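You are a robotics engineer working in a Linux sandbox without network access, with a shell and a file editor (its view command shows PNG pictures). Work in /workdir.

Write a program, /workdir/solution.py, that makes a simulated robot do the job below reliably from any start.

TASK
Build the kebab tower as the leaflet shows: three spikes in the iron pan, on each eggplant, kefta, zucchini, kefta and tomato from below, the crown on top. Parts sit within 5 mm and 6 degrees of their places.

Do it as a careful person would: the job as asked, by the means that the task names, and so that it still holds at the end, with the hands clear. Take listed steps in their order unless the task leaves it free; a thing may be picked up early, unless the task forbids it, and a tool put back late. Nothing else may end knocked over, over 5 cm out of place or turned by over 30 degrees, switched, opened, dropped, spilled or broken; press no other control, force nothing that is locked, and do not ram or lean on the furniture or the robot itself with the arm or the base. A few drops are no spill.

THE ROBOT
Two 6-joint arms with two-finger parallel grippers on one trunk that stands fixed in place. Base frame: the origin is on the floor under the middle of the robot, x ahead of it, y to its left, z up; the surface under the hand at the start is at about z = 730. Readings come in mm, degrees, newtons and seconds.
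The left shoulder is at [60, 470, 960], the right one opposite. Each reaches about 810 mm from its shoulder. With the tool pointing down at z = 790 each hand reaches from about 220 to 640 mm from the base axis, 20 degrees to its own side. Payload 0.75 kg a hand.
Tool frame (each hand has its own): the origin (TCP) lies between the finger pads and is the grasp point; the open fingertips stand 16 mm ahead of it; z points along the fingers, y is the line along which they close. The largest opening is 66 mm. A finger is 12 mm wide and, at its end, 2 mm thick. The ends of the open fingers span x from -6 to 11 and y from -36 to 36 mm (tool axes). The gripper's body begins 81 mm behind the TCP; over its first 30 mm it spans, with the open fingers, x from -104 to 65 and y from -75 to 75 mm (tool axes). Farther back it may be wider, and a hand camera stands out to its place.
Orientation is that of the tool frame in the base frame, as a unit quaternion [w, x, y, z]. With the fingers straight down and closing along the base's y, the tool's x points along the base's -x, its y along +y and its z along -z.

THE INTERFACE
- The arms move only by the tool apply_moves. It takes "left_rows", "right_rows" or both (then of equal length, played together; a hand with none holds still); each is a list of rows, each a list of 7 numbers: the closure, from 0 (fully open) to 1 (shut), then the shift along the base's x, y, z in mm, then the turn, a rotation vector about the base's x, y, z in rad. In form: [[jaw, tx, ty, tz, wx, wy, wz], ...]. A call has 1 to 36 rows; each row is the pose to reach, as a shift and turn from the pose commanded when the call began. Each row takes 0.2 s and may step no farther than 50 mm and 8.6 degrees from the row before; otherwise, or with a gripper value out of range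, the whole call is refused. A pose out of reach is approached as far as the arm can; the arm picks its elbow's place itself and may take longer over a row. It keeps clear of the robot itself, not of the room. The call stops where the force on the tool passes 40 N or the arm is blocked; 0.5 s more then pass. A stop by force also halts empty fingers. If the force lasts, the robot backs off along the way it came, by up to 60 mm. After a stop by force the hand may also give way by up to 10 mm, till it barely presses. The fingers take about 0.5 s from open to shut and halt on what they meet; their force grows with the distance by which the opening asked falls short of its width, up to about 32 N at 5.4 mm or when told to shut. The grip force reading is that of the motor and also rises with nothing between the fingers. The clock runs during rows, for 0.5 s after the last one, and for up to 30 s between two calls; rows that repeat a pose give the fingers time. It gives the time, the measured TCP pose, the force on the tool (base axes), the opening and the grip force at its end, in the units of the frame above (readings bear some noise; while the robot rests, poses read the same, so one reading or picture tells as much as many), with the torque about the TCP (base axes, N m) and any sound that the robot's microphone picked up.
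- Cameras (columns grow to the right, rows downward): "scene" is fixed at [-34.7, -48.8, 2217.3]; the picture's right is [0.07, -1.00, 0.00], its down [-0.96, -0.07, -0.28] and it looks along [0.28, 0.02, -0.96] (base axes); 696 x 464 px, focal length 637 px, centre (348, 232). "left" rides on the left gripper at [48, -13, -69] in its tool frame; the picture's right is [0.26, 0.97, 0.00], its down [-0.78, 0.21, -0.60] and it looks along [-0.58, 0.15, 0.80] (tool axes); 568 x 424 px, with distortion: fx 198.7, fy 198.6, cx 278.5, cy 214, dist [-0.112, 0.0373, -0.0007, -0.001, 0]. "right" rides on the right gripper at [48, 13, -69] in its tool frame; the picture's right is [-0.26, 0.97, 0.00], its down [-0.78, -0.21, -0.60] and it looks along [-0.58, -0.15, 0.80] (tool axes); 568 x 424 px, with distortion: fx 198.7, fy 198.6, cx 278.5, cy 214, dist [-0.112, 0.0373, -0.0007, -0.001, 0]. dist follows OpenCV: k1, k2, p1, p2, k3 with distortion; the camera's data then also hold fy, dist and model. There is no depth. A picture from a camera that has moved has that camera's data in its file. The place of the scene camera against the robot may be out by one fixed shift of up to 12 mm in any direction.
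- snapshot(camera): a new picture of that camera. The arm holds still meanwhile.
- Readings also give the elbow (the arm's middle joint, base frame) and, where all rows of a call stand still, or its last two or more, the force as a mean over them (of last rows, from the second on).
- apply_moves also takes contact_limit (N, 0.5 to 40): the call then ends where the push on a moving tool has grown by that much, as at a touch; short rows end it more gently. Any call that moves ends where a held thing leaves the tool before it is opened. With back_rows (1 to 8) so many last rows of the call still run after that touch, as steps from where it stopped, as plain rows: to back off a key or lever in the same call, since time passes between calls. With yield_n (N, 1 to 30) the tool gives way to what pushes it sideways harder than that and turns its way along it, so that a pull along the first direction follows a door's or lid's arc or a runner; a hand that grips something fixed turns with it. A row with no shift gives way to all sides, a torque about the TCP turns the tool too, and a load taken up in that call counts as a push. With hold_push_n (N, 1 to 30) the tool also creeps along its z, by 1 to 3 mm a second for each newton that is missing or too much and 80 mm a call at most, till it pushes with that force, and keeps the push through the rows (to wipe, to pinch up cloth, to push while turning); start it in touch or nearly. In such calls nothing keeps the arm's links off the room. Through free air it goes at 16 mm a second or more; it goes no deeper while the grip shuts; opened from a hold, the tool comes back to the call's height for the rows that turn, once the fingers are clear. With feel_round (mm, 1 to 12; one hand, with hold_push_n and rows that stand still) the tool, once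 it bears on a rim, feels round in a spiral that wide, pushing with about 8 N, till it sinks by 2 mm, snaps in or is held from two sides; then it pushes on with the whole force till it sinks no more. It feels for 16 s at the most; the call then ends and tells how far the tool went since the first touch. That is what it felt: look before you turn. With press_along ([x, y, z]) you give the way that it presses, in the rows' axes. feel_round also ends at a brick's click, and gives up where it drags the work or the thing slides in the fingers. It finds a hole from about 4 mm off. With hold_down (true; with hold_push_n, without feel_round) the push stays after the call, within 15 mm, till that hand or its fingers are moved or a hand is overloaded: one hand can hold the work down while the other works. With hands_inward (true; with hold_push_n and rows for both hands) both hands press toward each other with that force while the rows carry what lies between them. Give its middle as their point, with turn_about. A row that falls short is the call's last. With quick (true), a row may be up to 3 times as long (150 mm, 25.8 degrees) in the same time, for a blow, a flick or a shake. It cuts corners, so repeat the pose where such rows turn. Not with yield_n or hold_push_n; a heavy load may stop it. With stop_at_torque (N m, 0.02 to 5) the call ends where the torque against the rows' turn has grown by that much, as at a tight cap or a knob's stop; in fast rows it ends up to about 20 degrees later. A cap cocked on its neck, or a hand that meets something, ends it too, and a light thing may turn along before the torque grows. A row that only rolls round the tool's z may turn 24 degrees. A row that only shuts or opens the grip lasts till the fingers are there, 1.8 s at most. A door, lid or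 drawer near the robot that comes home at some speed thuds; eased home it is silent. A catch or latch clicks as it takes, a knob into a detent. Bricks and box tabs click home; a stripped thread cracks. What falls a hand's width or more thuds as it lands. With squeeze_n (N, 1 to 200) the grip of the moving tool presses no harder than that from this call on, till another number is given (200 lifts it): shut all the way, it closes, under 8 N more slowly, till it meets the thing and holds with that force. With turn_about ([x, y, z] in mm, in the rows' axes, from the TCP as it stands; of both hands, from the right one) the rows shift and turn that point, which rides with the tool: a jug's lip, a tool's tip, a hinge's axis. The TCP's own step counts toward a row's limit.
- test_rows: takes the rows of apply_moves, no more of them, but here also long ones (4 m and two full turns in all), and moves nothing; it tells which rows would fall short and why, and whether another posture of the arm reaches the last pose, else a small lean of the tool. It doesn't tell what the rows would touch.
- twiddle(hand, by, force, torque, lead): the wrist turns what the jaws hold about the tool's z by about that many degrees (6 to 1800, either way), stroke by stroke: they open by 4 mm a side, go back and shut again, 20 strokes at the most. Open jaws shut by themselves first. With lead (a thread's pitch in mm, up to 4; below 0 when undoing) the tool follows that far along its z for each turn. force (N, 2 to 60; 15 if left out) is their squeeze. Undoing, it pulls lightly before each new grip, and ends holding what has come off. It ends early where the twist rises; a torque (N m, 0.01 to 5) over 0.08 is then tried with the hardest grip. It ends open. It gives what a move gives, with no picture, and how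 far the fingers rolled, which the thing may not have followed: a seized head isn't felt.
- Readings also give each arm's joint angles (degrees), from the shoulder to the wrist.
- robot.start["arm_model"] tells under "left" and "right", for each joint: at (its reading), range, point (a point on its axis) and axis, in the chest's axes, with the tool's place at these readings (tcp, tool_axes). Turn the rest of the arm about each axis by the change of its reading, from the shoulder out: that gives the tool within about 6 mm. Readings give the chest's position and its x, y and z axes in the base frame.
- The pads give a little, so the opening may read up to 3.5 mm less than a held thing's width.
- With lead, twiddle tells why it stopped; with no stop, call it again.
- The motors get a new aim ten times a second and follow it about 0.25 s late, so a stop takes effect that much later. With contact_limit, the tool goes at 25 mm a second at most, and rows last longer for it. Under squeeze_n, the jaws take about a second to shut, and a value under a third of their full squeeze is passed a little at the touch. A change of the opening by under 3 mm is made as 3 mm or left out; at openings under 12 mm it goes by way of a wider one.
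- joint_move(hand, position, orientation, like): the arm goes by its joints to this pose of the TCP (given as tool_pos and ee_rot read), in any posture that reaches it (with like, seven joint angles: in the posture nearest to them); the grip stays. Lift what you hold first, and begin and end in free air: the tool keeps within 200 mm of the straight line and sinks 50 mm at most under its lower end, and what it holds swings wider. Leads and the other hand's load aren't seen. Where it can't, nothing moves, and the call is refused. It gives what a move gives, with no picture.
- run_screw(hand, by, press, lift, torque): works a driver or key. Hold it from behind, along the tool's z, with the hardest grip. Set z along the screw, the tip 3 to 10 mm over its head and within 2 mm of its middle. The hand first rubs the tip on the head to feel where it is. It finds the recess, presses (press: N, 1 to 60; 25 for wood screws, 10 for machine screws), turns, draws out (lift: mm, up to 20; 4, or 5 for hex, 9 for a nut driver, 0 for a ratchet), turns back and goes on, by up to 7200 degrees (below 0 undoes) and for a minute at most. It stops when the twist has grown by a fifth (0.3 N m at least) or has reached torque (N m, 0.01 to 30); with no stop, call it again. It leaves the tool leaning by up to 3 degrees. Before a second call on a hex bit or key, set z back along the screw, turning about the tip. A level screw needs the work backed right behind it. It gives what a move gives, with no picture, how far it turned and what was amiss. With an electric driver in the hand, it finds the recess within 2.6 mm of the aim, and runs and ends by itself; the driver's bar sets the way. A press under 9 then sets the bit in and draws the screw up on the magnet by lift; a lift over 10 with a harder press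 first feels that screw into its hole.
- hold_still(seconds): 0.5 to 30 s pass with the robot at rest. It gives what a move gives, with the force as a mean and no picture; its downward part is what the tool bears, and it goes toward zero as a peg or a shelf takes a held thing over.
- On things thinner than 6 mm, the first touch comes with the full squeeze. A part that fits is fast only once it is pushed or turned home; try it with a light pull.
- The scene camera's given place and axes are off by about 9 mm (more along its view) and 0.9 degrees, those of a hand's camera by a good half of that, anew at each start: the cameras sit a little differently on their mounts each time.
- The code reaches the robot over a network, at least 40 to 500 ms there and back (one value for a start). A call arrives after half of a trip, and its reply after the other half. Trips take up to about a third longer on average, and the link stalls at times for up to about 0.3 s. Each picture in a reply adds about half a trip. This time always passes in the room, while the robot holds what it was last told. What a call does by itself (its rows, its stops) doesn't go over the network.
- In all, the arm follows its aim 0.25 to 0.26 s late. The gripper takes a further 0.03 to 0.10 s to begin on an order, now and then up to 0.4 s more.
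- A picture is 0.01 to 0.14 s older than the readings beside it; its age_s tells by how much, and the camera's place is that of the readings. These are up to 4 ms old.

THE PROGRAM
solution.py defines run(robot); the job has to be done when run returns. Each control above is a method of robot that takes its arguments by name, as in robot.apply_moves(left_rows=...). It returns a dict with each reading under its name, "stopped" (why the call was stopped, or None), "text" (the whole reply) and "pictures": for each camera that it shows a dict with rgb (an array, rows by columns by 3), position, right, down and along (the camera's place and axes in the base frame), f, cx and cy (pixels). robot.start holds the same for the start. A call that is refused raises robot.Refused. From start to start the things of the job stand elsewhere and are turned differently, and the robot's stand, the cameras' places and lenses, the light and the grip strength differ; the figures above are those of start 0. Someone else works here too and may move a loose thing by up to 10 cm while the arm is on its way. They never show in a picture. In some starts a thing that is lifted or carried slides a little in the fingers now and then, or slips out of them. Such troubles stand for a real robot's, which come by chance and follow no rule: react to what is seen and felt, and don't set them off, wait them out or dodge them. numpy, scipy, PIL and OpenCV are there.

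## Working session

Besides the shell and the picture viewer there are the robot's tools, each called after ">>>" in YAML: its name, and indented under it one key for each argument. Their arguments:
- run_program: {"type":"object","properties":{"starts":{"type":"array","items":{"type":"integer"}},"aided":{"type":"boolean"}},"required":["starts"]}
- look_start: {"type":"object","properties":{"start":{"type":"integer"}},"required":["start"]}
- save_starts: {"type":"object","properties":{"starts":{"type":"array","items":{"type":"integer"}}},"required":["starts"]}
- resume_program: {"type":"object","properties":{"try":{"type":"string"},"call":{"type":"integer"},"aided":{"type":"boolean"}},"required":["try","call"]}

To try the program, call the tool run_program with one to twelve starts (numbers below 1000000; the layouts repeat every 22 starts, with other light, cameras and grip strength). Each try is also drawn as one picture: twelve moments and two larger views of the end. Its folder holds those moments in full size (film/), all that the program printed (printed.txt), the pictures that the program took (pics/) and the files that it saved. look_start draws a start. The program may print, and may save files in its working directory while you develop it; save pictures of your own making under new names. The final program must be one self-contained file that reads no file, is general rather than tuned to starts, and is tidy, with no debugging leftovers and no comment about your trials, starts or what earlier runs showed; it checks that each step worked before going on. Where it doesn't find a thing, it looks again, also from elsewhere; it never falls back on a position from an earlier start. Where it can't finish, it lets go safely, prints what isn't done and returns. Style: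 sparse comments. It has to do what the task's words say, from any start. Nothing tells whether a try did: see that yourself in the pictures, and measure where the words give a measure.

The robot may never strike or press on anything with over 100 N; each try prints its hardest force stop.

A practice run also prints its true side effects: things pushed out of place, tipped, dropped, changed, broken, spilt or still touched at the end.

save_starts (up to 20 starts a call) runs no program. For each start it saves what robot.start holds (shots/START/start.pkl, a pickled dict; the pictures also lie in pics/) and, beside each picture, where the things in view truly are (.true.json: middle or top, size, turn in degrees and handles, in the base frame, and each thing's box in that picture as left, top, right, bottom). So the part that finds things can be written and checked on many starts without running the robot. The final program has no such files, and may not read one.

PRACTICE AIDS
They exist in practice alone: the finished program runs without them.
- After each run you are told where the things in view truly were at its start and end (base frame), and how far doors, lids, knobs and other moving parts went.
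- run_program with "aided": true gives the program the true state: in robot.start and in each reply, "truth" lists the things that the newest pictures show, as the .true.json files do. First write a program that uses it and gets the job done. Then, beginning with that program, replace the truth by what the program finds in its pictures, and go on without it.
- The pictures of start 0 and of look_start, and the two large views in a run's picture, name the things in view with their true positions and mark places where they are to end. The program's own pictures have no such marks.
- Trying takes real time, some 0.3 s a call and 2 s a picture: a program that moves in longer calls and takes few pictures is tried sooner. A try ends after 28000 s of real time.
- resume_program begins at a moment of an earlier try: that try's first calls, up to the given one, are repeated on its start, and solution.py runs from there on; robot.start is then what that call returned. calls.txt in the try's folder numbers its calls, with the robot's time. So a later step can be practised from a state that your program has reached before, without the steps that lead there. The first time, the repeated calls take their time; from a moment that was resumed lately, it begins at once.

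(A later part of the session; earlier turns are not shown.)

```bash
cd /workdir && wc -l src/*.py && ls runs | tail -15 && cat src/a_head.py src/b_shapes.py src/c_view.py
```

```text
   63 src/a_head.py
  139 src/b_shapes.py
  187 src/c_view.py
  300 src/d_find.py
  183 src/e_arm.py
   65 src/f_calib.py
  207 src/g_plan.py
  532 src/h_job.py
 1676 total
025_start2244
025_start2253
025_start2262
025_start2280
025_start27
026_start2203
026_start2205
026_start2216
026_start2224
026_start2237
026_start2241
026_start2246
026_start2271
026_start2274
026_start27
"""Builds the kebab tower with two tilted hands: one works while the other watches from the side."""
from collections import Counter
from contextlib import suppress
from copy import copy

import cv2
import numpy as np
from scipy import ndimage
from scipy.optimize import least_squares, linear_sum_assignment
from scipy.spatial import ConvexHull
from scipy.spatial.transform import Rotation

TABLE, BOARD = 730.0, 8.0
UP = np.array([0.0, 0.0, 1.0])
norm, inv = np.linalg.norm, np.linalg.inv
from dev.hooks import note, trace, finish, count, show  # dev


def rot(vector):
    return Rotation.from_rotvec(vector).as_matrix()


def turn_of(matrix):
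    return Rotation.from_matrix(matrix).as_rotvec()


def spin(degrees):
    return rot(UP * np.radians(degrees))


def pose(p, R=np.eye(3)):
    T = np.zeros(np.broadcast_shapes(np.shape(p)[:-1], R.shape[:-2]) + (4, 4))
    T[..., :3, :3], T[..., :3, 3], T[..., 3, 3] = R, p, 1
    return T


def unit(v):
    return v / np.maximum(norm(v, axis=-1, keepdims=True), 1e-9)


def leaning(axis):
    """The smallest turn that takes the upright to this axis."""
    return rot(unit(np.cross(UP, axis)) * np.arccos(np.clip(axis[2], -1, 1)))


def bearing(v):
    return np.degrees(np.arctan2(v[1], v[0]))


def wrap(angle, period=360):
    return (angle + period / 2) % period - period / 2


def gap(a, b):
    return norm(a[:2] - b[:2])


def grid(*axes):
    return np.stack(np.meshgrid(*axes, indexing="ij"), -1).reshape(-1, len(axes)).astype(float)


def span(half, step):
    return np.arange(-int(half / step), int(half / step) + 1) * step
# ---------------------------------------------------------------- shapes

class Solid:
    """A convex piece. A flat one (facing given) shows from that side only and hides nothing."""

    def __init__(self, points, facing=None, hides=True, weight=1.0):
        self.points, self.facing, self.weight = np.asarray(points, float), facing, weight
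        self.middle, self.planes = self.points.mean(0), None
        self.reach = norm(self.points - self.middle, axis=1).max()
        if hides and facing is None:
            self.planes = np.unique(ConvexHull(self.points).equations.round(4), axis=0)


def turned(profile, at=(0, 0), **options):
    sides = 6 * int(2 + np.sqrt(max(r for r, _ in profile)))
    a = np.linspace(0, 2 * np.pi, sides, endpoint=False)
    rings = [np.c_[at[0] + r * np.cos(a), at[1] + r * np.sin(a), np.full(sides, z)] for r, z in profile]
    return Solid(np.vstack(rings), **options)


def disc(r, z, at=(0, 0), side=1, weight=1.0):
    return turned([(r, z)], at, facing=UP * side, weight=weight)


def rounded(radius, half, across, down):
    a = np.radians(np.linspace(0, 90, 6))
    upper = list(zip(radius - across + across * np.cos(a), half - down + down * np.sin(a)))
    return upper + [(r, -z) for r, z in upper]


def food_shape(profile, cut=0.0, dimple=0.0):
    half = max(z for _, z in profile)
    holes = [disc(4.05, side * (half - dimple), side=side, weight=2) for side in (1, -1)]
    return [turned(profile), *holes, *(disc(cut, side * half, side=side) for side in (1, -1) if cut)]


def crown_shape():
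    solids = [turned([(12, 16), (13.7, 32), (11.5, 37)])]
    for corner in CORNERS:
        along = unit(corner)
        solids += [turned([(10.3, 0), (10.3, CUP)], corner, weight=0.3), disc(10.3, CUP, corner)]
        solids += [Solid(np.outer([16, 42], along) + side * np.cross(UP, along) + CUP * UP, hides=False, weight=0.5) for side in (8.4, -8.4)]
        solids.append(Solid(grid([10, 47], [-8.4, 8.4], [CUP - 4, CUP + 1]) @ spin(bearing(corner)).T, weight=0))
    return solids


FOOD = {"eggplant": (23, 11), "zucchini": (19.7, 10), "kefta": (21.8, 12), "tomato": (18.7, 15)}
LAYERS = ["eggplant", "kefta", "zucchini", "kefta", "tomato"]
NEEDED = {"spike": 3, "crown": 1, **{kind: 3 * LAYERS.count(kind) for kind in FOOD}}
GRIP_WIDTH = {"spike": 5.3, "crown": 27.0, **{kind: 2 * radius for kind, (radius, _) in FOOD.items()}}
GRIP_HEIGHT, SLIDE, PAD = {"spike": 85.0, "crown": 28.0}, {"spike": 50}, np.array([3.0, 0, 8])
SOCKET, SOCKET_FLOOR, SPIKE, STUB, COLLAR, CUP, KNOB = 30.0, 10.0, 172.0, 22.0, 29.5, 15.0, 32.0
CORNERS = np.array([spin(a) @ [50, 0, 0] for a in (0, 120, 240)])

SHAPES = {
    "eggplant": food_shape([(22.5, -11), (22.5, 11)], cut=22.4),
    "zucchini": food_shape([(19.45, -9.9), (19.45, 9.9)], cut=19.3),
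    "kefta": food_shape(rounded(21.7, 12, 7.9, 7.1), dimple=0.7),
    "tomato": food_shape(rounded(18.5, 15, 11.8, 9.4), dimple=1.3),
    "spike": [turned([(2.65, COLLAR), (2.65, 158), (1.1, SPIKE)]), turned([(11, STUB), (11, COLLAR)], weight=0.3),
              disc(11, COLLAR), turned([(2.65, 0), (2.65, STUB)])],
    "pan": [turned([(88.6, 0), (95.4, 21.3)], hides=False), disc(91.5, 21.3, weight=0.5), *(disc(11.6, SOCKET, c) for c in CORNERS),
            *(disc(3.05, SOCKET - 1.3, c, weight=3) for c in CORNERS)],
    "crown": crown_shape(),
    "rack": [turned([(28, 0), (28, 25)], weight=0)],
}
# Outer radius, bottom, top and bore of the cylinders that a hand has to keep clear of.
BULK = {kind: [(radius, -half, half, 0)] for kind, (radius, half) in FOOD.items()}
BULK.update(spike=[(3, 0, SPIKE, 0), (11, STUB, COLLAR, 0)], pan=[(96, 0, 22, 86)], socket=[(12, 0, SOCKET, 0)],
            crown=[(61, 0, CUP, 0), (14, 0, 37, 0)], skewer=[(23, 0, 130, 0), (3, 0, SOCKET_FLOOR + SPIKE, 0)],
            rack=[(32, 0, 26, 0)], column=[(100, -400, 40, 0)])


def mirrored(opening, *pieces, **options):
    return [Solid((np.array(piece, float) + [0, opening / 2, 0]) * [1, side, 1], **options) for piece in pieces for side in (1, -1)]


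def finger_edges(opening):
    heel, toe, notch = (10, -0.3, 16), (0.7, -0.4, 16), (3.35, 1.8, -1.05)
    return mirrored(opening, (heel, toe), (heel, toe), (toe, (-16.6, 4.3, -30.3)), ((10, 1.5, 16), (16.85, 17.75, -19.9)),
                    (notch, (-9.55, 5.4, -35.2)), (notch, (9.6, 4.1, -30)), hides=False)


def finger_bulk(opening):
    blade = [(x, y, z) for z, xs, ys in ((16, (0.7, 10), (-0.3, 1.5)), (-40, (-20.5, 20.5), (5.5, 27))) for x in xs for y in ys]
    return mirrored(opening, blade, grid([-26, 24], [6, 27], [-40, -56]), grid([-21, 20], [7, 27], [-56, -78]), weight=0)


class Body:
    def __init__(self, kind, p, R=None, solids=None, margin=0.0):
        self.kind, self.margin, self.hemmed = kind, margin, False
        self.p, self.R = np.array(p, float), np.eye(3) if R is None else R
        self.solids = SHAPES.get(kind, []) if solids is None else solids

    def copy(self, move=np.eye(4)):
        return Body(self.kind, move[:3] @ [*self.p, 1], move[:3, :3] @ self.R, self.solids, self.margin)

    def at(self, local):
        return np.asarray(local, float) @ self.R.T + self.p

    def nudge(self, step):
        self.p, self.R = self.p + step[:3], rot(step[3:]) @ self.R

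    @property
    def pose(self):
        return pose(self.p, self.R)

    @pose.setter
    def pose(self, T):
        self.p, self.R = T[:3, 3].copy(), T[:3, :3].copy()

    @property
    def axis(self):
        return self.R[:, 2]

    @property
    def lean(self):
        return np.degrees(np.arccos(min(1.0, abs(self.R[2, 2]))))

    def distance(self, X):
        Y = (X - self.p) @ self.R
        r, least = np.hypot(Y[..., 0], Y[..., 1]), np.inf
        for radius, bottom, top, bore in BULK[self.kind]:
            out, over = np.maximum(r - radius, bore - r if bore else -radius), np.maximum(bottom - Y[..., 2], Y[..., 2] - top)
            least = np.minimum(least, np.where((out > 0) & (over > 0), np.hypot(out, over), np.maximum(out, over)))
        return least

    def hides(self, eye, points, margin):
        start, rays = (eye - self.p) @ self.R, (points - eye) @ self.R
        hidden = np.zeros(len(points), bool)
        for solid in self.solids:
            if solid.planes is not None:
                near = norm(np.cross(unit(rays), solid.middle - start), axis=1) < solid.reach + margin
                slope = rays[near] @ solid.planes[:, :3].T
                room = margin - solid.planes[:, 3] - solid.planes[:, :3] @ start
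                t = room / np.where(np.abs(slope) < 1e-9, 1e-9, slope)
                enter = np.where(slope < 0, t, 0).max(1)
                hidden[near] |= (enter < np.where(slope >= 0, t, 1).min(1)) & (enter < 1)
        return hidden
# ---------------------------------------------------------------- pictures and model fitting

def sample(image, uv):
    flat = uv.reshape(-1, 2).astype(np.float32)
    padded = np.zeros((-(-len(flat) // 1024) * 1024, 2), np.float32)
    padded[:len(flat)] = flat
    values = cv2.remap(image, padded.reshape(-1, 1024, 2), None, cv2.INTER_LINEAR, borderMode=cv2.BORDER_REPLICATE)
    return values.reshape(len(padded), -1)[:len(flat)].reshape(uv.shape[:-1] + image.shape[2:])


def colour_cast(picture):
    """A camera's gains for red, green and blue, from a picture of the whole table."""
    mean = np.mean(picture["rgb"], (0, 1))
    return (mean / mean[1] / [1.12, 1, 0.86]).astype(np.float32)


def tints(rgb, cast):
    """Redness, yellowness and lightness in log units, and where something pale is too bright to show its hue."""
    smooth = cv2.GaussianBlur(rgb.astype(np.float32), (0, 0), 0.7)
    level, clipped = np.log(smooth / cast + 6), smooth > 249
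    r, g, b = cv2.split(np.where(clipped, level.max(-1, keepdims=True), level))
    return cv2.merge([r - g, g - b, (r + g + b) / 3, (clipped.any(-1) & (r - g < 0.1)).astype(np.float32)])


class View:
    """A picture with its camera's pose and the things known to stand in the way."""

    def __init__(self, picture, cast=1):
        self.C = np.array(picture["position"], float)
        self.R = Rotation.from_matrix(np.c_[picture["right"], picture["down"], picture["along"]]).as_matrix()
        self.f = np.array([picture["f"], picture.get("fy", picture["f"])])
        self.c = np.array([picture["cx"], picture["cy"]]) - 0.5
        self.dist = np.array(picture.get("dist", np.zeros(5)), float)
        self.rgb = np.asarray(picture["rgb"])
        self.size = np.array(self.rgb.shape[1::-1])
        self.screens, self.tint = [], tints(self.rgb, cast)
        tone = cv2.GaussianBlur((self.rgb.astype(np.float32) + 30) ** 2, (0, 0), 0.8)
        around = cv2.GaussianBlur(tone, (0, 0), 5) * 2
        mix = np.array([[1 / 3, 1 / 3, 1 / 3], [2, -2, 0], [0, 1.5, -1.5]], np.float32)
        self.slopes = [cv2.transform(cv2.Sobel(tone, -1, *d, scale=1 / 8) / around, mix) for d in ((1, 0), (0, 1))]

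    @property
    def pose(self):
        return pose(self.C, self.R)

    @pose.setter
    def pose(self, T):
        self.C, self.R = T[:3, 3].copy(), T[:3, :3].copy()

    def nudge(self, step, pivot):
        turn = rot(step[3:])
        self.C, self.R = pivot + turn @ (self.C - pivot) + step[:3], turn @ self.R

    def lens(self, Y):
        z = np.maximum(Y[..., 2], 1e-3)
        x, y = Y[..., 0] / z, Y[..., 1] / z
        k1, k2, p1, p2, k3 = self.dist
        r = np.minimum(x * x + y * y, 25)
        g = 1 + r * (k1 + r * (k2 + r * k3))
        uv = [x * g + 2 * p1 * x * y + p2 * (r + 2 * x * x), y * g + p1 * (r + 2 * y * y) + 2 * p2 * x * y]
        return np.stack(uv, -1) * self.f + self.c

    def project(self, X):
        return self.lens((X - self.C) @ self.R)

    def sees(self, X, border=4):
        uv = self.project(X)
        return ((X - self.C) @ self.R[:, 2] > 5) & (uv > border).all(-1) & (uv < self.size - 1 - border).all(-1)

    def clear(self, X, others=()):
        free = self.sees(X)
        for body in [*self.screens, *others]:
            free[free] = ~body.hides(self.C, X[free], body.margin)
        return free

    def slope(self, uv, normals):
        return sample(self.slopes[0], uv) * normals[..., :1] + sample(self.slopes[1], uv) * normals[..., 1:]

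    def edginess(self, uv, normals):
        """0..1: how surely an edge with this normal runs through these pixels."""
        gx, gy = sample(self.slopes[0], uv), sample(self.slopes[1], uv)
        across = ((gx * normals[..., :1] + gy * normals[..., 1:]) ** 2).sum(-1)
        along = ((gx * normals[..., 1:] - gy * normals[..., :1]) ** 2).sum(-1)
        strength = np.sqrt(np.maximum(across - 2 * along, 0))
        return strength / (strength + 0.04)


def outline(view, body, others=(), step=2.5):
    """Visible contour points of a body, their outward normals in the picture and their weights."""
    parts = [np.zeros((0, 7))]
    for solid in body.solids:
        X = body.at(solid.points)
        if solid.weight == 0 or solid.facing is not None and (body.R @ solid.facing) @ unit(view.C - X[0]) < 0.12:
            continue
        Y = (X - view.C) @ view.R
        X, Y = X[Y[:, 2] > 5], Y[Y[:, 2] > 5]
        if len(X) < 2:
            continue
        hull = cv2.convexHull((Y[:, :2] / Y[:, 2:]).astype(np.float32), returnPoints=False)[:, 0]
        loop = X[np.r_[hull, hull[0]]]
        arc = np.r_[0, np.cumsum(norm(np.diff(unit(loop - view.C), axis=0), axis=1))] * view.f[0]
        marks = np.linspace(0, arc[-1], max(8, int(arc[-1] / step)), endpoint=False)
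        here, ahead, behind = (np.stack([np.interp((marks + d) % arc[-1], arc, c) for c in loop.T], 1) for d in (0, 1, -1))
        tangent = unit(view.project(ahead) - view.project(behind))
        parts.append(np.c_[here, tangent[:, 1], -tangent[:, 0], np.full(len(here), solid.weight), np.zeros(len(here))])
    table = np.vstack(parts)
    table = table[view.clear(table[:, :3], [o for o in others if o is not body])]
    table = table[~body.hides(view.C, table[:, :3], -0.7)]
    return table[:, :3], table[:, 3:5], table[:, 5]


def seek(views, body, steps, others=(), penalty=0.0):
    """Moves the body by that one of the steps (shift and turn) which puts its contour best on edges."""
    score, total = np.zeros(len(steps)), 1e-6
    turns = rot(steps[:, 3:])
    for view in views:
        X, normals, weights = outline(view, body, others, step=4)
        keep = slice(None, None, 1 + len(X) // 250)
        X, normals, weights = X[keep], normals[keep], weights[keep]
        if len(X):
            moved = (X - body.p) @ turns.transpose(0, 2, 1) + body.p + steps[:, None, :3]
            score += view.edginess(view.project(moved), normals) @ weights
            total += weights.sum()
    best = np.argmax(score / total - (penalty + 1e-6) * norm(steps * [1, 1, 1, 30, 30, 30], axis=1))
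    body.nudge(steps[best])
    return score[best] / total


def edge_offsets(view, X, normals, reach):
    """For each contour point: how far along its normal the nearest good edge lies, and how good it is."""
    offsets = span(reach + 0.5, 0.5)
    line = view.project(X)[:, None] + normals[:, None] * offsets[:, None]
    strength = norm(view.slope(line, normals[:, None]), axis=-1)
    left, middle, right = strength[:, :-2], strength[:, 1:-1], strength[:, 2:]
    peaks = np.where((middle >= left) & (middle > right), np.sqrt(middle), 0) * np.exp(-0.7 * (offsets[1:-1] / reach) ** 2)
    best, rows = peaks.argmax(1), np.arange(len(X))
    a, b, c = left[rows, best], middle[rows, best], right[rows, best]
    fine = np.clip(0.5 * (a - c) / np.minimum(a - 2 * b + c, -1e-9), -0.5, 0.5)
    quality = view.edginess(line[rows, best + 1], normals) * (peaks[rows, best] > 0)
    return offsets[best + 1] + 0.5 * fine, quality


def doubt(shift, rise, lean, yaw):
    return np.array([shift, shift, rise, *np.radians([lean, lean, yaw])]) + 1e-6


def refine(views, free, others=(), loose=(), reaches=(5, 4, 3, 2, 2)):
    """Fits bodies to the edges in the views. free and loose pair bodies and views with the doubt in their poses."""
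    movers = [m for m, _ in (*free, *loose)]
    bodies = [b for b, _ in free]
    others = bodies + [other for other in others if other not in bodies]
    stiffness = np.concatenate([d for _, d in (*free, *loose)]) ** -2.0
    moved = np.zeros(len(stiffness))
    pivot = bodies[0].p.copy()
    for reach in reaches:
        rows, misses, trust = [np.zeros((0, len(moved)))], [np.zeros(0)], [np.zeros(0)]
        for view in views:
            for body in bodies:
                X, normals, weights = outline(view, body, others)
                if len(X) < 5:
                    continue
                uv = view.project(X)
                g = np.stack([((view.project(X + 0.1 * e) - uv) * normals).sum(1) * 10 for e in np.eye(3)], 1)
                J = np.zeros((len(X), len(moved)))
                for mover, about, sign in ((body, body.p, 1), (view, pivot, -1)):
                    if mover in movers:
                        k = 6 * movers.index(mover)
                        J[:, k:k + 6] = sign * np.c_[g, np.cross(X - about, g)]
                miss, quality = edge_offsets(view, X, normals, reach)
                rows.append(J), misses.append(miss), trust.append(weights * quality)
        J, miss, trust = np.vstack(rows), np.concatenate(misses), np.concatenate(trust)
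        step = np.zeros(len(moved))
        for width in (reach, reach / 2, reach / 3, reach / 3):
            w = trust / (1 + ((miss - J @ step) / width) ** 2) ** 2
            step = np.linalg.solve(J.T @ (J * w[:, None]) + np.diag(stiffness), J.T @ (w * miss) - stiffness * moved)
        moved += step
        for mover, part in zip(movers, step.reshape(-1, 6)):
            mover.nudge(part) if isinstance(mover, Body) else mover.nudge(part, pivot)


def support(view, body, others=(), least=12):
    """The share of a body's visible contour that lies on edges."""
    X, normals, weights = outline(view, body, others)
    if len(X) < least:
        return 0.0
    miss, quality = edge_offsets(view, X, normals, 2)
    return np.average(np.minimum(quality / 0.35, 1) * (np.abs(miss) < 1.3), weights=weights)
```

```bash
cd /workdir && cat src/d_find.py
```

```text
# ---------------------------------------------------------------- finding things on the table

AREA = (np.arange(215, 800, 2.0), np.arange(-660, 520, 2.0))
MAP = grid(*AREA).reshape(len(AREA[0]), len(AREA[1]), 2)
WOOD = np.float32([0.21, 0.33, 4.6, 0])


class Plan:
    """A view laid flat on a level plane, in colours relative to the table's wood."""

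    def __init__(self, view, height):
        self.X = np.dstack([MAP, np.full(MAP.shape[:2], TABLE + height)])
        coarse = self.X[::2, ::2].reshape(-1, 3)
        seen = view.clear(coarse) & (unit(view.C - coarse)[:, 2] > 0.35)
        self.seen = np.kron(seen.reshape(self.X[::2, ::2].shape[:2]), np.ones((2, 2)))[:MAP.shape[0], :MAP.shape[1]]
        self.seen = self.seen.astype(np.float32)
        self.red, self.yellow, self.light, self.glare = cv2.split(sample(view.tint, view.project(self.X)) - wood(view))

    def grey(self):
        return np.exp(-((self.red + 0.18) / 0.16) ** 2 - ((self.yellow + 0.28) / 0.17) ** 2)

    def mean(self, values, inner, outer):
        reach = span(outer, 2)
        r = np.hypot(*np.meshgrid(reach, reach))
        kernel = ((r >= inner) & (r <= outer)).astype(np.float32)
        share = cv2.filter2D(self.seen, -1, kernel / kernel.sum())
        return cv2.filter2D((values * self.seen).astype(np.float32), -1, kernel / kernel.sum()) / (share + 0.1) * 1.1

    def peaks(self, score, least, apart):
        top = (score == ndimage.maximum_filter(score, int(apart) | 1)) & (score > least) & (self.seen > 0)
        return self.X[top][np.argsort(-score[top])]


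def wood(view):
    """The tints of the table top: its lightness in this view, and a hue halfway between the usual one and that seen."""
    X = grid(np.arange(250, 800, 8), np.arange(-600, 600, 8), [TABLE])
    seen = sample(view.tint, view.project(X[view.sees(X)]))
    woody = (np.abs(seen - WOOD)[:, :3] < [0.14, 0.15, 1.1]).all(1)
    return WOOD + np.float32([0.5, 0.5, 1, 0]) * (np.median(seen[woody], 0) - WOOD if woody.sum() > 60 else 0)


def likeness(red, yellow, light, glare):
    """For each food, 0..1: how much these tints, taken relative to wood, are those of its flesh or skin."""
    def like(own_red, own_yellow, red_spread, yellow_spread):
        return np.exp(-((red - own_red) / red_spread) ** 2 - ((yellow - own_yellow) / yellow_spread) ** 2)

    return {
        "eggplant": np.max([glare, like(-0.13, -0.08, 0.07, 0.13), (light < -0.4) * like(0.1, -0.52, 0.22, 0.25)], 0),
        "zucchini": np.max([glare, like(-0.23, -0.01, 0.07, 0.14), (red < -0.15) * (yellow > np.maximum(red + 0.25, -0.15))], 0),
        "kefta": np.maximum(like(0.3, -0.12, 0.19, 0.15), like(0.12, -0.27, 0.1, 0.1)) * (light > -1.2),
        "tomato": np.clip((red - 0.4) / 0.2, 0, 1) * (yellow > -0.3),
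    }


def looks_right(views, food, others=(), least=0.24):
    """Whether the colours are this food's in at least half of the views that show it."""
    X = food.at(np.vstack([food.solids[0].points * k for k in (0.35, 0.6, 0.85)]))
    votes = []
    for view in views:
        seen = X[view.clear(X, others)]
        if len(seen) >= 20:
            shares = {kind: mark.mean() for kind, mark in likeness(*(sample(view.tint, view.project(seen)) - wood(view)).T).items()}
            votes.append(shares[food.kind] >= max(least, 0.85 * max(shares.values())))
    return 2 * sum(votes) >= max(len(votes), 1)


def food_marks(view):
    plan, tops = Plan(view, 14), Plan(view, 25)
    bores = tops.peaks(tops.mean(tops.glare, 8, 16) - tops.mean(tops.glare, 0, 3), 0.5, 21)[:6]
    found = [(kind, X - 11 * UP) for X in bores for kind in ("eggplant", "zucchini")]
    for kind, mark in likeness(plan.red, plan.yellow, plan.light, plan.glare).items():
        radius = FOOD[kind][0]
        score = plan.mean(mark, 0, 0.85 * radius) - plan.mean(mark, 1.5 * radius, 2 * radius)
        found += [(kind, X) for X in plan.peaks(score, 0.25, 21)[:12]]
    return found


def fit_food(views, food, reach, others=(), thorough=True):
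    """Fits food that lies flat, leans on something or stands on its rim, and scores the fit."""
    radius, half = FOOD[food.kind]
    leans = [UP] + [spin(a) @ [0.28, 0, 0.96] for a in range(0, 360, 60)]
    rims = [spin(a) @ [1, 0, 0] for a in range(0, 180, 30)]
    sight, fits = views[0].C - food.p, []
    for axes in ([food.axis], leans, rims)[:3 if thorough else 1]:
        for axis in axes:
            rise = (radius - half) * (int(abs(axis[2]) < 0.5) - int(food.lean > 60))
            fresh = Body(food.kind, food.p + sight * rise / max(sight[2], 0.4 * norm(sight)), leaning(axis))
            seek(views, fresh, slides(reach, reach / 7), others)
            fresh.score = settle(views, fresh, doubt(5, 3, 7, 7), others)
            fresh.R = leaning(fresh.axis * np.copysign(1, fresh.axis @ (food.axis if fresh.lean > 60 else UP)))
            fits.append((fresh.score - 0.04 * (fresh.lean > 30) - 0.02 * (len(fits) > 0), fresh))
        if max(score for score, _ in fits) > 0.86:
            break
    return max(fits, key=lambda fit: fit[0])[1]


def find_food(view, near=None, known=(), thorough=True):
    fits = []
    for kind, X in food_marks(view):
        if (near is None or gap(X, near) < 140) and all(gap(X, body.p) > 20 for body in known):
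            food = fit_food([view], Body(kind, X), 10, known, False)
            if looks_right([view], food, known):
                fits.append(fit_food([view], food, 10, known) if thorough and 0.25 < food.score < 0.86 else food)
    found = []
    for food in sorted(fits, key=lambda food: -food.score):
        if food.score > 0.55 and looks_right([view], food, known) and all(gap(food.p, other.p) > 30 for other in found):
            found.append(food)
    return found


def slides(half, step):
    return grid(span(half, step), span(half, step), [0], [0], [0], [0])


def swung(body, pivot, shifts, turns):
    """Steps that shift a body and then turn it about a pivot."""
    lever = body.p - pivot
    return np.c_[(rot(turns) @ (lever + shifts)[..., None])[..., 0] - lever, turns]


def agreement(views, body, others=()):
    """The mean support in the better half of the views that show the body. A spike's collar counts as much as its rod."""
    if body.solids is SHAPES["spike"]:
        return np.mean([agreement(views, Body("spike", body.p, body.R, part), others) for part in (body.solids[:1], body.solids[1:3])])
    scores = sorted(filter(None, (support(view, body, others) for view in views)))
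    return np.mean(scores[len(scores) // 2:]) if scores else 0.0


def settle(views, body, freedom, others=(), reaches=(5, 4, 3, 2, 2)):
    """Fits a body to views that need not quite agree, and scores the fit."""
    views = [copy(view) for view in views]
    refine(views, [(body, freedom)], others, [(view, doubt(1, 1, 0.2, 0.2)) for view in views[1:]], reaches)
    return agreement(views, body, others)


def nearest(views, point, count=4):
    return sorted((v for v in views if v.clear(point[None])[0]), key=lambda v: norm(v.C - point))[:count]


def blobs(views, height, mark, inner, outer, least):
    """Places where the views agree on a round patch with a different surround."""
    total, count = 0, 0.3
    for view in views:
        plan = Plan(view, height)
        close = plan.seen * np.minimum(1, (300 / norm(plan.X - view.C, axis=-1)) ** 4)
        total, count = total + close * (plan.mean(mark(plan), 0, inner) - plan.mean(mark(plan), *outer)), count + close
    plan.seen = count - 0.3
    return plan.peaks(total / count, least, inner * 1.5)


def find_pan(views, least=0.6):
    fits = []
    for X in blobs(views, 20, lambda plan: plan.grey() * (plan.light < -0.15), 85, (104, 124), 0.2)[:3]:
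        pan, seeing = Body("pan", X - 20 * UP, solids=SHAPES["pan"][:1]), nearest(views, X)
        seek(seeing, pan, slides(21, 1.5))
        refine(seeing, [(pan, doubt(10, 2, 2, 0))])
        fits.append((agreement(seeing, pan), pan))
    score, pan = max(fits, key=lambda fit: fit[0], default=(0, None))
    return pan if score > least else None


def turn_pan(views, pan):
    """Turns the pan so that its sockets lie on the dark holes in the views."""
    yaws, score = np.arange(0, 120, 0.5), 0
    holes = about(2, np.radians(yaws))[:, None] @ (CORNERS + (SOCKET - 1.5) * UP)[..., None]
    rim = np.array([spin(a) @ [7, 0, 1.5] for a in range(0, 360, 30)])
    for view in views:
        here = Body("pan", pan.p, solids=SHAPES["pan"][:1])
        refine([view], [(here, doubt(4, 2, 0.5, 0))])
        X = here.p + holes[..., 0]
        dip = np.percentile(sample(view.tint, view.project(X[..., None, :] + rim))[..., 2], 25, axis=-1)
        dip -= sample(view.tint, view.project(X))[..., 2]
        score = score + (np.clip(dip, -0.1, 0.5) * view.clear(X.reshape(-1, 3)).reshape(dip.shape)).sum(1)
    return Body("pan", [*pan.p[:2], TABLE], spin(yaws[np.argmax(ndimage.gaussian_filter1d(score, 2, mode="wrap"))]))


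def find_spikes(views):
    """Spikes that stand in the rack."""
    found = []
    for X in blobs(views, COLLAR + 4, Plan.grey, 10, (15, 22), 0.12)[:12]:
        spike, seeing = Body("spike", X - COLLAR * UP), nearest(views, X, 3)
        rack = [Body("rack", [*X[:2], TABLE])]
        seek(seeing, spike, slides(7, 0.7), rack)
        spike.score = settle(seeing, spike, doubt(5, 1, 1, 0), rack, (3, 2, 2))
        if spike.score > 0.65 and all(gap(spike.p, other.p) > 30 for other in found):
            found.append(spike)
    return sorted(found, key=lambda spike: -spike.score)[:3]


def changes(old, new, X):
    """0..1 for each point of a map: how surely the new view shows something there that the old one does not."""
    before, after = (sample(view.tint, view.project(X)) for view in (old, new))
    excess = np.maximum(after - cv2.dilate(before, None), cv2.erode(before, None) - after)
    return np.minimum(norm(np.maximum(excess, 0) * [10, 10, 3, 0], axis=-1), 1)


def new_lines(earlier, views, count=6):
    """Middles and directions of thin and low things that have turned up since the earlier views from the same places."""
    def strength(ends):
        return ndimage.map_coordinates(volume, np.c_[np.linspace(*ends, len(cells)), cell + np.outer(cells, way[:2])].T, order=1).sum()

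    heights, total, weight = np.arange(4, 47, 6), 0, 0.3
    for old, view in zip(earlier, views):
        plan = Plan(view, 0)
        close = plan.seen * np.minimum(1, (350 / norm(plan.X - view.C, axis=-1)) ** 4)
        total, weight = total + close * np.array([changes(old, view, plan.X + h * UP) for h in heights]), weight + close
    volume, cells, yaws, scores = (total / weight).astype(np.float32), np.arange(-43, 44), range(0, 180, 2), []
    for yaw in yaws:
        along, across = np.abs(grid(2 * cells, 2 * cells, [0]) @ spin(yaw)).T[:2].reshape(2, len(cells), -1)
        rod, flanks = (along < 80) & (across < 2), (along < 80) & (np.abs(across - 14) < 2)
        scores.append(cv2.filter2D(volume.max(0), -1, rod / rod.sum() - 0.7 * flanks / flanks.sum()))
    scores = np.array(scores)
    peaks = np.argwhere(scores == ndimage.maximum_filter(scores, (15, 25, 25), mode=("wrap", "nearest", "nearest")))
    for turn, *cell in sorted(peaks, key=lambda peak: -scores[tuple(peak)])[:count]:
        way = spin(yaws[turn])[:, 0]
        ends = np.interp(max(grid(*[np.arange(0, len(heights) - 0.9, 0.5)] * 2), key=strength), range(len(heights)), heights)
        yield np.r_[MAP[tuple(cell)], TABLE + ends.mean()], unit(SPIKE * way + (ends[1] - ends[0]) * UP)


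def find_fallen_spike(earlier, views, others=()):
    fits = [fit_lying_spike(nearest(views, middle, 5), Body("spike", middle - SPIKE / 2 * way, leaning(way)), others)
            for middle, way in new_lines(earlier, views)]
    note("fallen", [(f.at([0, 0, 86]).round(), round(f.score, 2)) for f in sorted(fits, key=lambda f: -f.score)[:4]])  # dev
    return max((spike for spike in fits if spike.score > 0.48), key=lambda spike: spike.score, default=None)


def fit_lying_spike(views, guess, others=()):
    """Lays the rod on its edges, then looks for the collar near both of its ends."""
    rod, moves, fits = Body("spike", guess.p, guess.R, guess.solids[:1]), grid(span(6, 1), np.radians(span(3, 0.75))), []
    seek(views, rod, swung(rod, rod.at(SPIKE / 2 * UP), moves[:, :1] * np.cross(UP, rod.axis), moves[:, 1:] * UP), others, 0.003)
    settle(views, rod, doubt(1, 1, 1, 1), others, (3, 2, 2))
    for end, R in ((rod.p, rod.R), (rod.at(SPIKE * UP), rod.R * [1, -1, -1])):
        collar = Body("spike", end, R, guess.solids[1:])
        seek(views, collar, np.outer(span(36, 1), [*collar.axis, 0, 0, 0]), others, 0.002)
        spike = Body("spike", collar.p, R)
        spike.score = settle(views, spike, doubt(1, 1, 1, 1), others, (3, 2, 2))
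        fits.append(spike)
    return max(fits, key=lambda spike: spike.score)


def find_in_hand(view, load, hand):
    """Where a held part is, which may have slid or swung between the fingers, and how well that fits."""
    axes, pad, thin, fits = hand[:3, :3].T, hand[:3] @ [*PAD, 1], load.kind == "spike", []
    for drop, reach in [(0, 2), *((drop, 6) for drop in range(0, SLIDE.get(load.kind, 0) + 15, 9)), (0, 12)]:
        fresh = load.copy(pose(-drop * (load.axis if thin else UP)))
        if thin:
            moves = grid(span(reach, reach / 8), span(2, 0.5), span(30 * (reach == 12), 3))
            shifts, turns = moves[:, :1] * load.axis, moves[:, 1:] @ [np.cross(load.axis, axes[1]), axes[1]]
        else:
            moves = grid(span(reach, reach / 4), span(reach, reach / 4), span(2 * reach, reach / 2))
            shifts, turns = moves[:, :2] @ axes[::2], moves[:, 2:] * axes[1]
        seek([view], fresh, swung(fresh, pad, shifts, np.radians(turns)), penalty=0.003 if thin else 0.01)
        freedom = doubt(0.15, 0.15, 0.15, 0.15) if thin else doubt(2, 2, 3, 2 * (load.kind == "crown"))
        fits.append((settle([view], fresh, freedom) - reach / 100 - (fresh.distance(pad + 4 * axes[2]) > 10), fresh))
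        if fits[0][0] > (0.85 if thin else 0.72):
            break
    note("  stages", len(fits))  # dev
    return max(fits, key=lambda fit: fit[0])


def find_crown(views):
    fits = []
    for X in blobs(views, KNOB - 4, lambda plan: plan.grey() * (plan.light < -0.4), 12, (22, 34), 0.07)[:14]:
        seeing = nearest(views, X, 3)
        for yaw in range(0, 120, 10):
            crown = Body("crown", [*X[:2], TABLE], spin(yaw))
            fits.append((seek(seeing, crown, slides(12, 2)), crown, seeing))
    fits = sorted(fits, key=lambda fit: -fit[0])[:3]
    for _, crown, seeing in fits:
        refine(seeing, [(crown, doubt(5, 1.5, 1, 8))])
        crown.score = agreement(seeing, crown)
    return max((crown for _, crown, _ in fits if crown.score > 0.5), key=lambda crown: crown.score, default=None)


def find_fixtures(views, pan):
    """Maps of the ground's height, with the boards and the other kit, and of the distance to the leaflet and the wall."""
    plans = [Plan(view, BOARD) for view in views]
    weights = [plan.seen * np.minimum(1, (300 / norm(plan.X - view.C, axis=-1)) ** 4) for plan, view in zip(plans, views)]

    def patch(mark, where, least):
        share = sum(w * mark(plan) for w, plan in zip(weights, plans)) / (sum(weights) + 0.02)
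        joined = cv2.morphologyEx((share > least).astype(np.uint8), cv2.MORPH_CLOSE, np.ones((7, 7), np.uint8))
        patches, count = ndimage.label(ndimage.binary_opening(joined & where, iterations=3))
        largest = (patches == np.bincount(patches.ravel(), minlength=2)[1:].argmax() + 1).astype(np.uint8)
        return cv2.findNonZero(largest) if count else np.zeros((1, 1, 2), np.int32)

    (x, y), boards = np.moveaxis(MAP, -1, 0), np.zeros(MAP.shape[:2], np.uint8)
    tall = (y < -650).astype(np.uint8)
    behind = (x > max(pan.p[0] + 100, 630)) & (np.abs(y - pan.p[1]) < 330)
    cv2.fillConvexPoly(tall, cv2.convexHull(patch(lambda p: p.yellow < -0.14, behind, 0.8)), 1)
    for mark in (lambda p: (p.red < -0.08) & (np.abs(p.yellow + 0.35) < 0.15) & (p.light > -0.1), lambda p: (p.red < -0.3) & (p.yellow < -0.52)):
        corners = cv2.boxPoints(cv2.minAreaRect(patch(mark, (x < 660) & (tall == 0), 0.5)))
        cv2.fillConvexPoly(boards, corners.round().astype(int), 1)
    kit = y > y[boards > 0].max(initial=pan.p[1] + 340) + 90
    return TABLE + np.where(kit, 30, BOARD * ndimage.maximum_filter(boards, 5)), 2 * ndimage.distance_transform_edt(tall == 0)


def on_map(values, X):
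    cell = np.clip(((X[..., :2] - MAP[0, 0]) / 2).round().astype(int), 0, np.array(MAP.shape[:2]) - 1)
    return values[cell[..., 0], cell[..., 1]]
```

```bash
cd /workdir && cat src/e_arm.py src/f_calib.py
```

```text
# ---------------------------------------------------------------- arms

SHOULDERS = {"left": np.array([60.0, 470, 960]), "right": np.array([60.0, -470, 960])}
UPPER_ARM, FOREARM, HAND = np.array([59.55, 0, 300]), 300.0, 199.7
LOWEST, HIGHEST = np.radians([[-120, -70, 22, -160, 10, -168], [120, 69.2, 163, 160, 115, 168]])
STRETCHED, WIDEST = np.radians(20.5), 66.0


class Trouble(Exception):
    """A step has not worked."""


class Stuck(Trouble):
    """What is known of the table allows no next step."""


def about(axis, angle):
    i, j = (axis + 1) % 3, (axis + 2) % 3
    R = np.zeros(np.shape(angle) + (3, 3))
    R[..., axis, axis] = 1
    R[..., i, i] = R[..., j, j] = np.cos(angle)
    R[..., j, i], R[..., i, j] = np.sin(angle), -np.sin(angle)
    return R


def facing(azimuth, tilt):
    """Tool axes for fingers that lean from straight down toward the azimuth, with the camera below them."""
    return about(2, np.radians(azimuth)) @ about(1, np.radians(180 - np.asarray(tilt)))


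def links(side, q):
    upper = about(2, q[..., 0]) @ about(1, q[..., 1])
    lower = upper @ about(1, q[..., 2])
    R = lower @ about(2, q[..., 3]) @ about(1, q[..., 4]) @ about(2, q[..., 5])
    elbow = SHOULDERS[side] + upper @ UPPER_ARM
    wrist = elbow + FOREARM * lower[..., 2]
    return pose(wrist + HAND * R[..., 2], R), wrist, elbow


def joints(side, T):
    d = T[..., :3, 3] - HAND * T[..., :3, 2] - SHOULDERS[side]
    upper, kink = norm(UPPER_ARM), np.arctan2(UPPER_ARM[0], UPPER_ARM[2])
    bend = np.arccos(np.clip(((d * d).sum(-1) - upper ** 2 - FOREARM ** 2) / (2 * upper * FOREARM), -1, 1))
    q1, q3 = np.arctan2(d[..., 1], d[..., 0]), bend + kink
    q2 = np.arctan2(norm(d[..., :2], axis=-1), d[..., 2]) - np.arctan2(FOREARM * np.sin(bend), upper + FOREARM * np.cos(bend)) - kink
    W = about(1, -q2 - q3) @ about(2, -q1) @ T[..., :3, :3]
    q4, q6 = np.arctan2(W[..., 1, 2], W[..., 0, 2]), np.arctan2(W[..., 2, 1], -W[..., 2, 0])
    return np.stack([q1, q2, q3, q4, np.arccos(np.clip(W[..., 2, 2], -1, 1)), q6], -1)


def eased(steps):
    return (1 - np.cos(np.linspace(0, np.pi, steps + 1)[1:])) / 2


class Arm:
    """Poses here are true ones: readings corrected by the errors that the cameras reveal."""

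    def __init__(self, robot, side):
        self.robot, self.side = robot, side
        self.offsets, self.tool = np.zeros(6), np.eye(4)
        self.closure, self.load, self.hold, self.origin = 0.0, None, None, None
        self.read(robot.start)
        picture = robot.start["pictures"][side]
        self.mount, self.cast = inv(self.pose) @ View(picture).pose, colour_cast(picture)
        self.command, self.synced = self.q - self.give(self.q)[0], False

    def read(self, reply):
        w, x, y, z = reply[self.side + "_ee_rot"]
        self.q = joints(self.side, pose(reply[self.side + "_tool_pos"], Rotation.from_quat([x, y, z, w]).as_matrix()))
        self.width, self.angles = reply[self.side + "_grip_width"], reply[self.side + "_joint angles"]
        self.reply = reply  # dev
        if self.load:
            self.load.pose = self.pose @ self.hold

    @property
    def pose(self):
        return self.place(self.q)

    def place(self, q):
        return links(self.side, q + self.offsets)[0] @ self.tool

    def solve(self, T):
        return joints(self.side, T @ inv(self.tool)) - self.offsets

    def look(self):
        view = View(self.robot.snapshot(camera=self.side)["pictures"][self.side], self.cast)
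        view.arm, view.q, view.width = self, self.q, self.width
        view.number = count()  # dev
        return self.set_up(view)

    def set_up(self, view):
        T = self.place(view.q)
        view.pose, view.screens = T @ self.mount, [Body("hand", T[:3, 3], T[:3, :3], finger_bulk(view.width), 1.5)]
        return view

    def give(self, q):
        """How far the soft joints sag under the arm's weight, and how far friction makes them trail."""
        T, wrist, elbow = links(self.side, q)
        outward, forearm = about(2, q[..., 0])[..., 0], unit(wrist - elbow)
        a, b, c = (((far - near) * outward).sum(-1) / 300 for near, far in ((SHOULDERS[self.side], elbow), (elbow, wrist), (wrist, T[..., :3, 3])))
        weight, none = np.cross(T[..., :3, 2], -UP), 0 * a
        sag = np.stack([none, 0.15 + 0.99 * a + 0.42 * b + 0.09 * c, 0.51 * b + 0.33 * c - 0.06, 0.38 * (weight * forearm).sum(-1),
                        0.23 * (weight * unit(np.cross(forearm, T[..., :3, 2]))).sum(-1), none], -1)
        return np.radians(sag), np.radians([0.11, 0.16, 0.32, 0.12, 0.18, 0.15] + np.abs(sag) * [0, 0.57, 0.14, 0, 0, 0])

    def sync(self):
        """Gives the arm an absolute aim, since rows count from an aim that no reading tells."""
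        self.command = self.q - self.give(self.q)[0]
        T = links(self.side, self.command)[0]
        x, y, z, w = Rotation.from_matrix(T[:3, :3]).as_quat()
        with suppress(self.robot.Refused):
            self.read(self.robot.joint_move(hand=self.side, position=T[:3, 3].tolist(), orientation=[w, x, y, z], like=list(self.angles)))
            self.synced = True

    def play(self, path):
        """Runs through joint positions, leading each joint by its sag and friction."""
        for part in np.array_split(path, -(-len(path) // 35)):
            ways, (sag, friction) = np.diff([self.q, *part], axis=0), self.give(part)
            commands = part - sag + friction * np.sign(ways) * (np.abs(ways) > 2e-5)
            T, origin = links(self.side, np.vstack([commands, commands[-1]]))[0], links(self.side, self.command)[0]
            rows = np.c_[np.full(len(T), self.closure), T[:, :3, 3] - origin[:3, 3], turn_of(T[:, :3, :3] @ origin[:3, :3].T)]
            try:
                reply = self.robot.apply_moves(**{self.side + "_rows": rows.tolist()})
            except self.robot.Refused as refusal:
                self.synced = False
                raise Trouble(f"the {self.side} arm refused a move") from refusal
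            self.read(reply)
            trace("play", side=self.side, q=self.q, goal=part[-1], command=commands[-1], way=ways[-3:].sum(0), total=ways.sum(0), text=reply["text"], load=self.load and self.load.kind)  # dev
            self.command = commands[-1]
            off = norm(self.pose[:3, 3] - self.place(part[-1])[:3, 3])
            if reply["stopped"] or off > 25 or "out of reach" in reply["text"]:
                note("STOPPED", self.side, reply["stopped"], off, [l for l in reply["text"].splitlines() if not l.startswith(("time", "left_", "right_", "chest"))])  # dev
                self.command, self.synced = self.q - self.give(self.q)[0], False
            if reply["stopped"] or off > 25:
                raise Trouble(f"the {self.side} arm stopped short ({reply['stopped']})")

    def sweep(self, start, goal):
        """Joint positions for a smooth move that is straight in the joints."""
        T = self.place(np.linspace(start, goal, 12))
        length = norm(np.diff(T[:, :3, 3], axis=0), axis=1).max() * 11
        turn = norm(turn_of(T[1:, :3, :3] @ T[:-1, :3, :3].transpose(0, 2, 1)), axis=1).max() * 11
        steps = int(max(length / 25, np.degrees(turn) / 4.5, np.degrees(np.abs(goal - start).max()) / 6)) + 2
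        return start + np.outer(eased(steps), goal - start)

    def line(self, start, goal, pace):
        """Joint positions for a smooth move that is straight in space."""
        shift, turn = goal[:3, 3] - start[:3, 3], turn_of(goal[:3, :3] @ start[:3, :3].T)
        share = eased(int(max(norm(shift) / pace, np.degrees(norm(turn)) / 2.5)) + 2)[:, None]
        return self.solve(pose(start[:3, 3] + share * shift, rot(share * turn) @ start[:3, :3]))

    def glide(self, *goals, pace=12):
        if not self.synced:
            self.sync()
        self.play(np.vstack([self.line(start, goal, pace) for start, goal in zip([self.pose, *goals], goals)]))

    def poise(self, goal, beyond=None):
        """Comes down to a near pose with a run-up that makes the big joints slide, and goes on straight beyond it."""
        if not self.synced:
            self.sync()
        end = self.solve(goal)
        start = end - np.radians([0, 0.8, 0.8, 0, 0, 0])
        if end[2] < STRETCHED:
            raise Stuck(f"the {self.side} arm does not reach so far")
        onward = [] if beyond is None else [self.line(goal, beyond, 4)]
        self.play(np.vstack([self.sweep(self.q, start), start + np.outer(eased(4), end - start), *onward]))

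    def take(self, part):
        """Notes how a part sits in the hand: the jaws centre it, and they line a rod up."""
        T, held = inv(self.pose) @ part.pose, GRIP_HEIGHT.get(part.kind, 0) * UP
        R = rot(np.cross(T[:3, 2], unit(T[:3, 2] * [1, part.kind != "spike", 1]))) @ T[:3, :3]
        self.load, self.hold, self.origin = part, pose(T[:3] @ [*held, 1] * [1, 0, 1] - R @ held, R), part.pose

    def grips(self, kind):
        return max(2, GRIP_WIDTH[kind] - 5) < self.width < GRIP_WIDTH[kind] + 2

    def set_jaws(self, opening):
        """The jaws go to this opening with the next move."""
        self.closure = float(np.clip(1 - opening / WIDEST, 0, 1))

    def grip(self, opening, squeeze=200):
        self.set_jaws(opening)
        rows = [[self.closure, 0, 0, 0, 0, 0, 0]] * (5 if opening == 0 else 2)
        self.read(self.robot.apply_moves(**{self.side + "_rows": rows}, squeeze_n=squeeze))
# ---------------------------------------------------------------- calibration

USUAL_ERRORS = np.array([0, 0, 0, 0, 0, 0, -0.8, -0.3, -1.9, 0, -0.46, 0])
ERROR_SPREAD = np.array([1.5, 1, 1, 3, 1.2, 2.5, 1, 1, 1, 0.3, 0.3, 0.3])


def fit_mount(arm, views):
    """Places the camera on the hand by the fingers that it sees."""
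    for view in views:
        view.pose, view.screens = arm.mount, []
    fingers = Body("fingers", np.zeros(3), solids=finger_edges(views[0].width))
    seek(views[::2], fingers, grid(span(18, 1.5), span(12, 1), span(22, 2), [0], [0], [0]))
    refine(views, [(fingers, doubt(5, 5, 0.3, 0.3))])
    arm.mount = inv(fingers.pose) @ arm.mount


def calibrate(arms, views):
    """Fits the arms' errors so that all views agree on where things lie."""
    def apply(x):
        for arm, errors in zip(arms, USUAL_ERRORS + ERROR_SPREAD * x[:24].reshape(2, 12)):
            arm.offsets, arm.tool = np.radians(errors[:6]), pose(errors[6:9], rot(np.radians(errors[9:])))
        return np.array([view.arm.place(view.q) @ view.arm.mount for view in views])

    def ground(x):
        T = apply(x)[seen_in]
        way = (T[:, :3, :3] @ rays[..., None])[..., 0]
        return T[:, :3, 3] + way * ((level - T[:, 2, 3]) / np.minimum(way[:, 2], -0.1))[:, None]

    def misses(x):
        T, marks = apply(x)[seen_in], x[24:].reshape(-1, 3)
        off = unit(((marks[label] - T[:, :3, 3])[:, None] @ T[:, :3, :3])[:, 0]) - rays
        return np.r_[350 * off[label >= 0].ravel(), x[:24], (marks[:, 2] - level[first]) / np.where(kinds[first] == "pan", 1, 4)]

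    x = np.zeros(24)
    for spreads in ((45, 30, 20, 12, 8), (8,)):
        apply(x)
        sightings = []
        for k, view in enumerate(views):
            pan = find_pan([view.arm.set_up(view)])
            sightings += [(k, food.kind, food.p, FOOD[food.kind][1] + 3) for food in find_food(view, thorough=False)]
            sightings += [(k, "pan", pan.at([0, 0, 20]), 20)] if pan else []
        if len(sightings) < 20:
            raise Trouble("the cameras show too little of the table")
        seen_in, kinds, places, level = map(np.array, zip(*sightings))
        rays, level = np.array([unit((p - views[k].C) @ views[k].R) for k, p in zip(seen_in, places)]), level + TABLE
        far = np.array([max(1, norm(p - views[k].C) / 300) ** 2 for k, p in zip(seen_in, places)])
        i, j = np.nonzero((kinds[:, None] == kinds) & (seen_in[:, None] < seen_in))
        for spread in np.repeat(spreads, 2):
            scale = np.hypot(far[i], far[j])[:, None] * spread
            X = ground(x)
            weight = np.exp(-((X[i] - X[j]) ** 2).sum(1, keepdims=True) / np.minimum(scale, 50) ** 2) / scale
            x = least_squares(lambda x: np.r_[(weight * np.subtract(*ground(x)[[i, j]])).ravel() * 3, x], x[:24], max_nfev=6).x
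        X, label, first = ground(x), np.full(len(kinds), -1), []
        for k in np.argsort(far):
            group = (label < 0) & (kinds == kinds[k]) & (norm(X - X[k], axis=1) < np.minimum(10 + 8 * far, 35))
            if label[k] < 0 and group.sum() > 1:
                label[group] = len(first)
                first.append(k)
        fit = least_squares(misses, np.r_[x, X[first].ravel()], loss="soft_l1", max_nfev=25)
        x = fit.x[:24]
        note("calibration", len(sightings), "sightings", (label >= 0).sum(), "used", len(first), "marks", np.median(np.abs(fit.fun[:-24 - len(first)])))  # dev
    apply(x)
    for view in views:
        view.arm.set_up(view)
    note("errors", USUAL_ERRORS + ERROR_SPREAD * x.reshape(2, 12))  # dev
```

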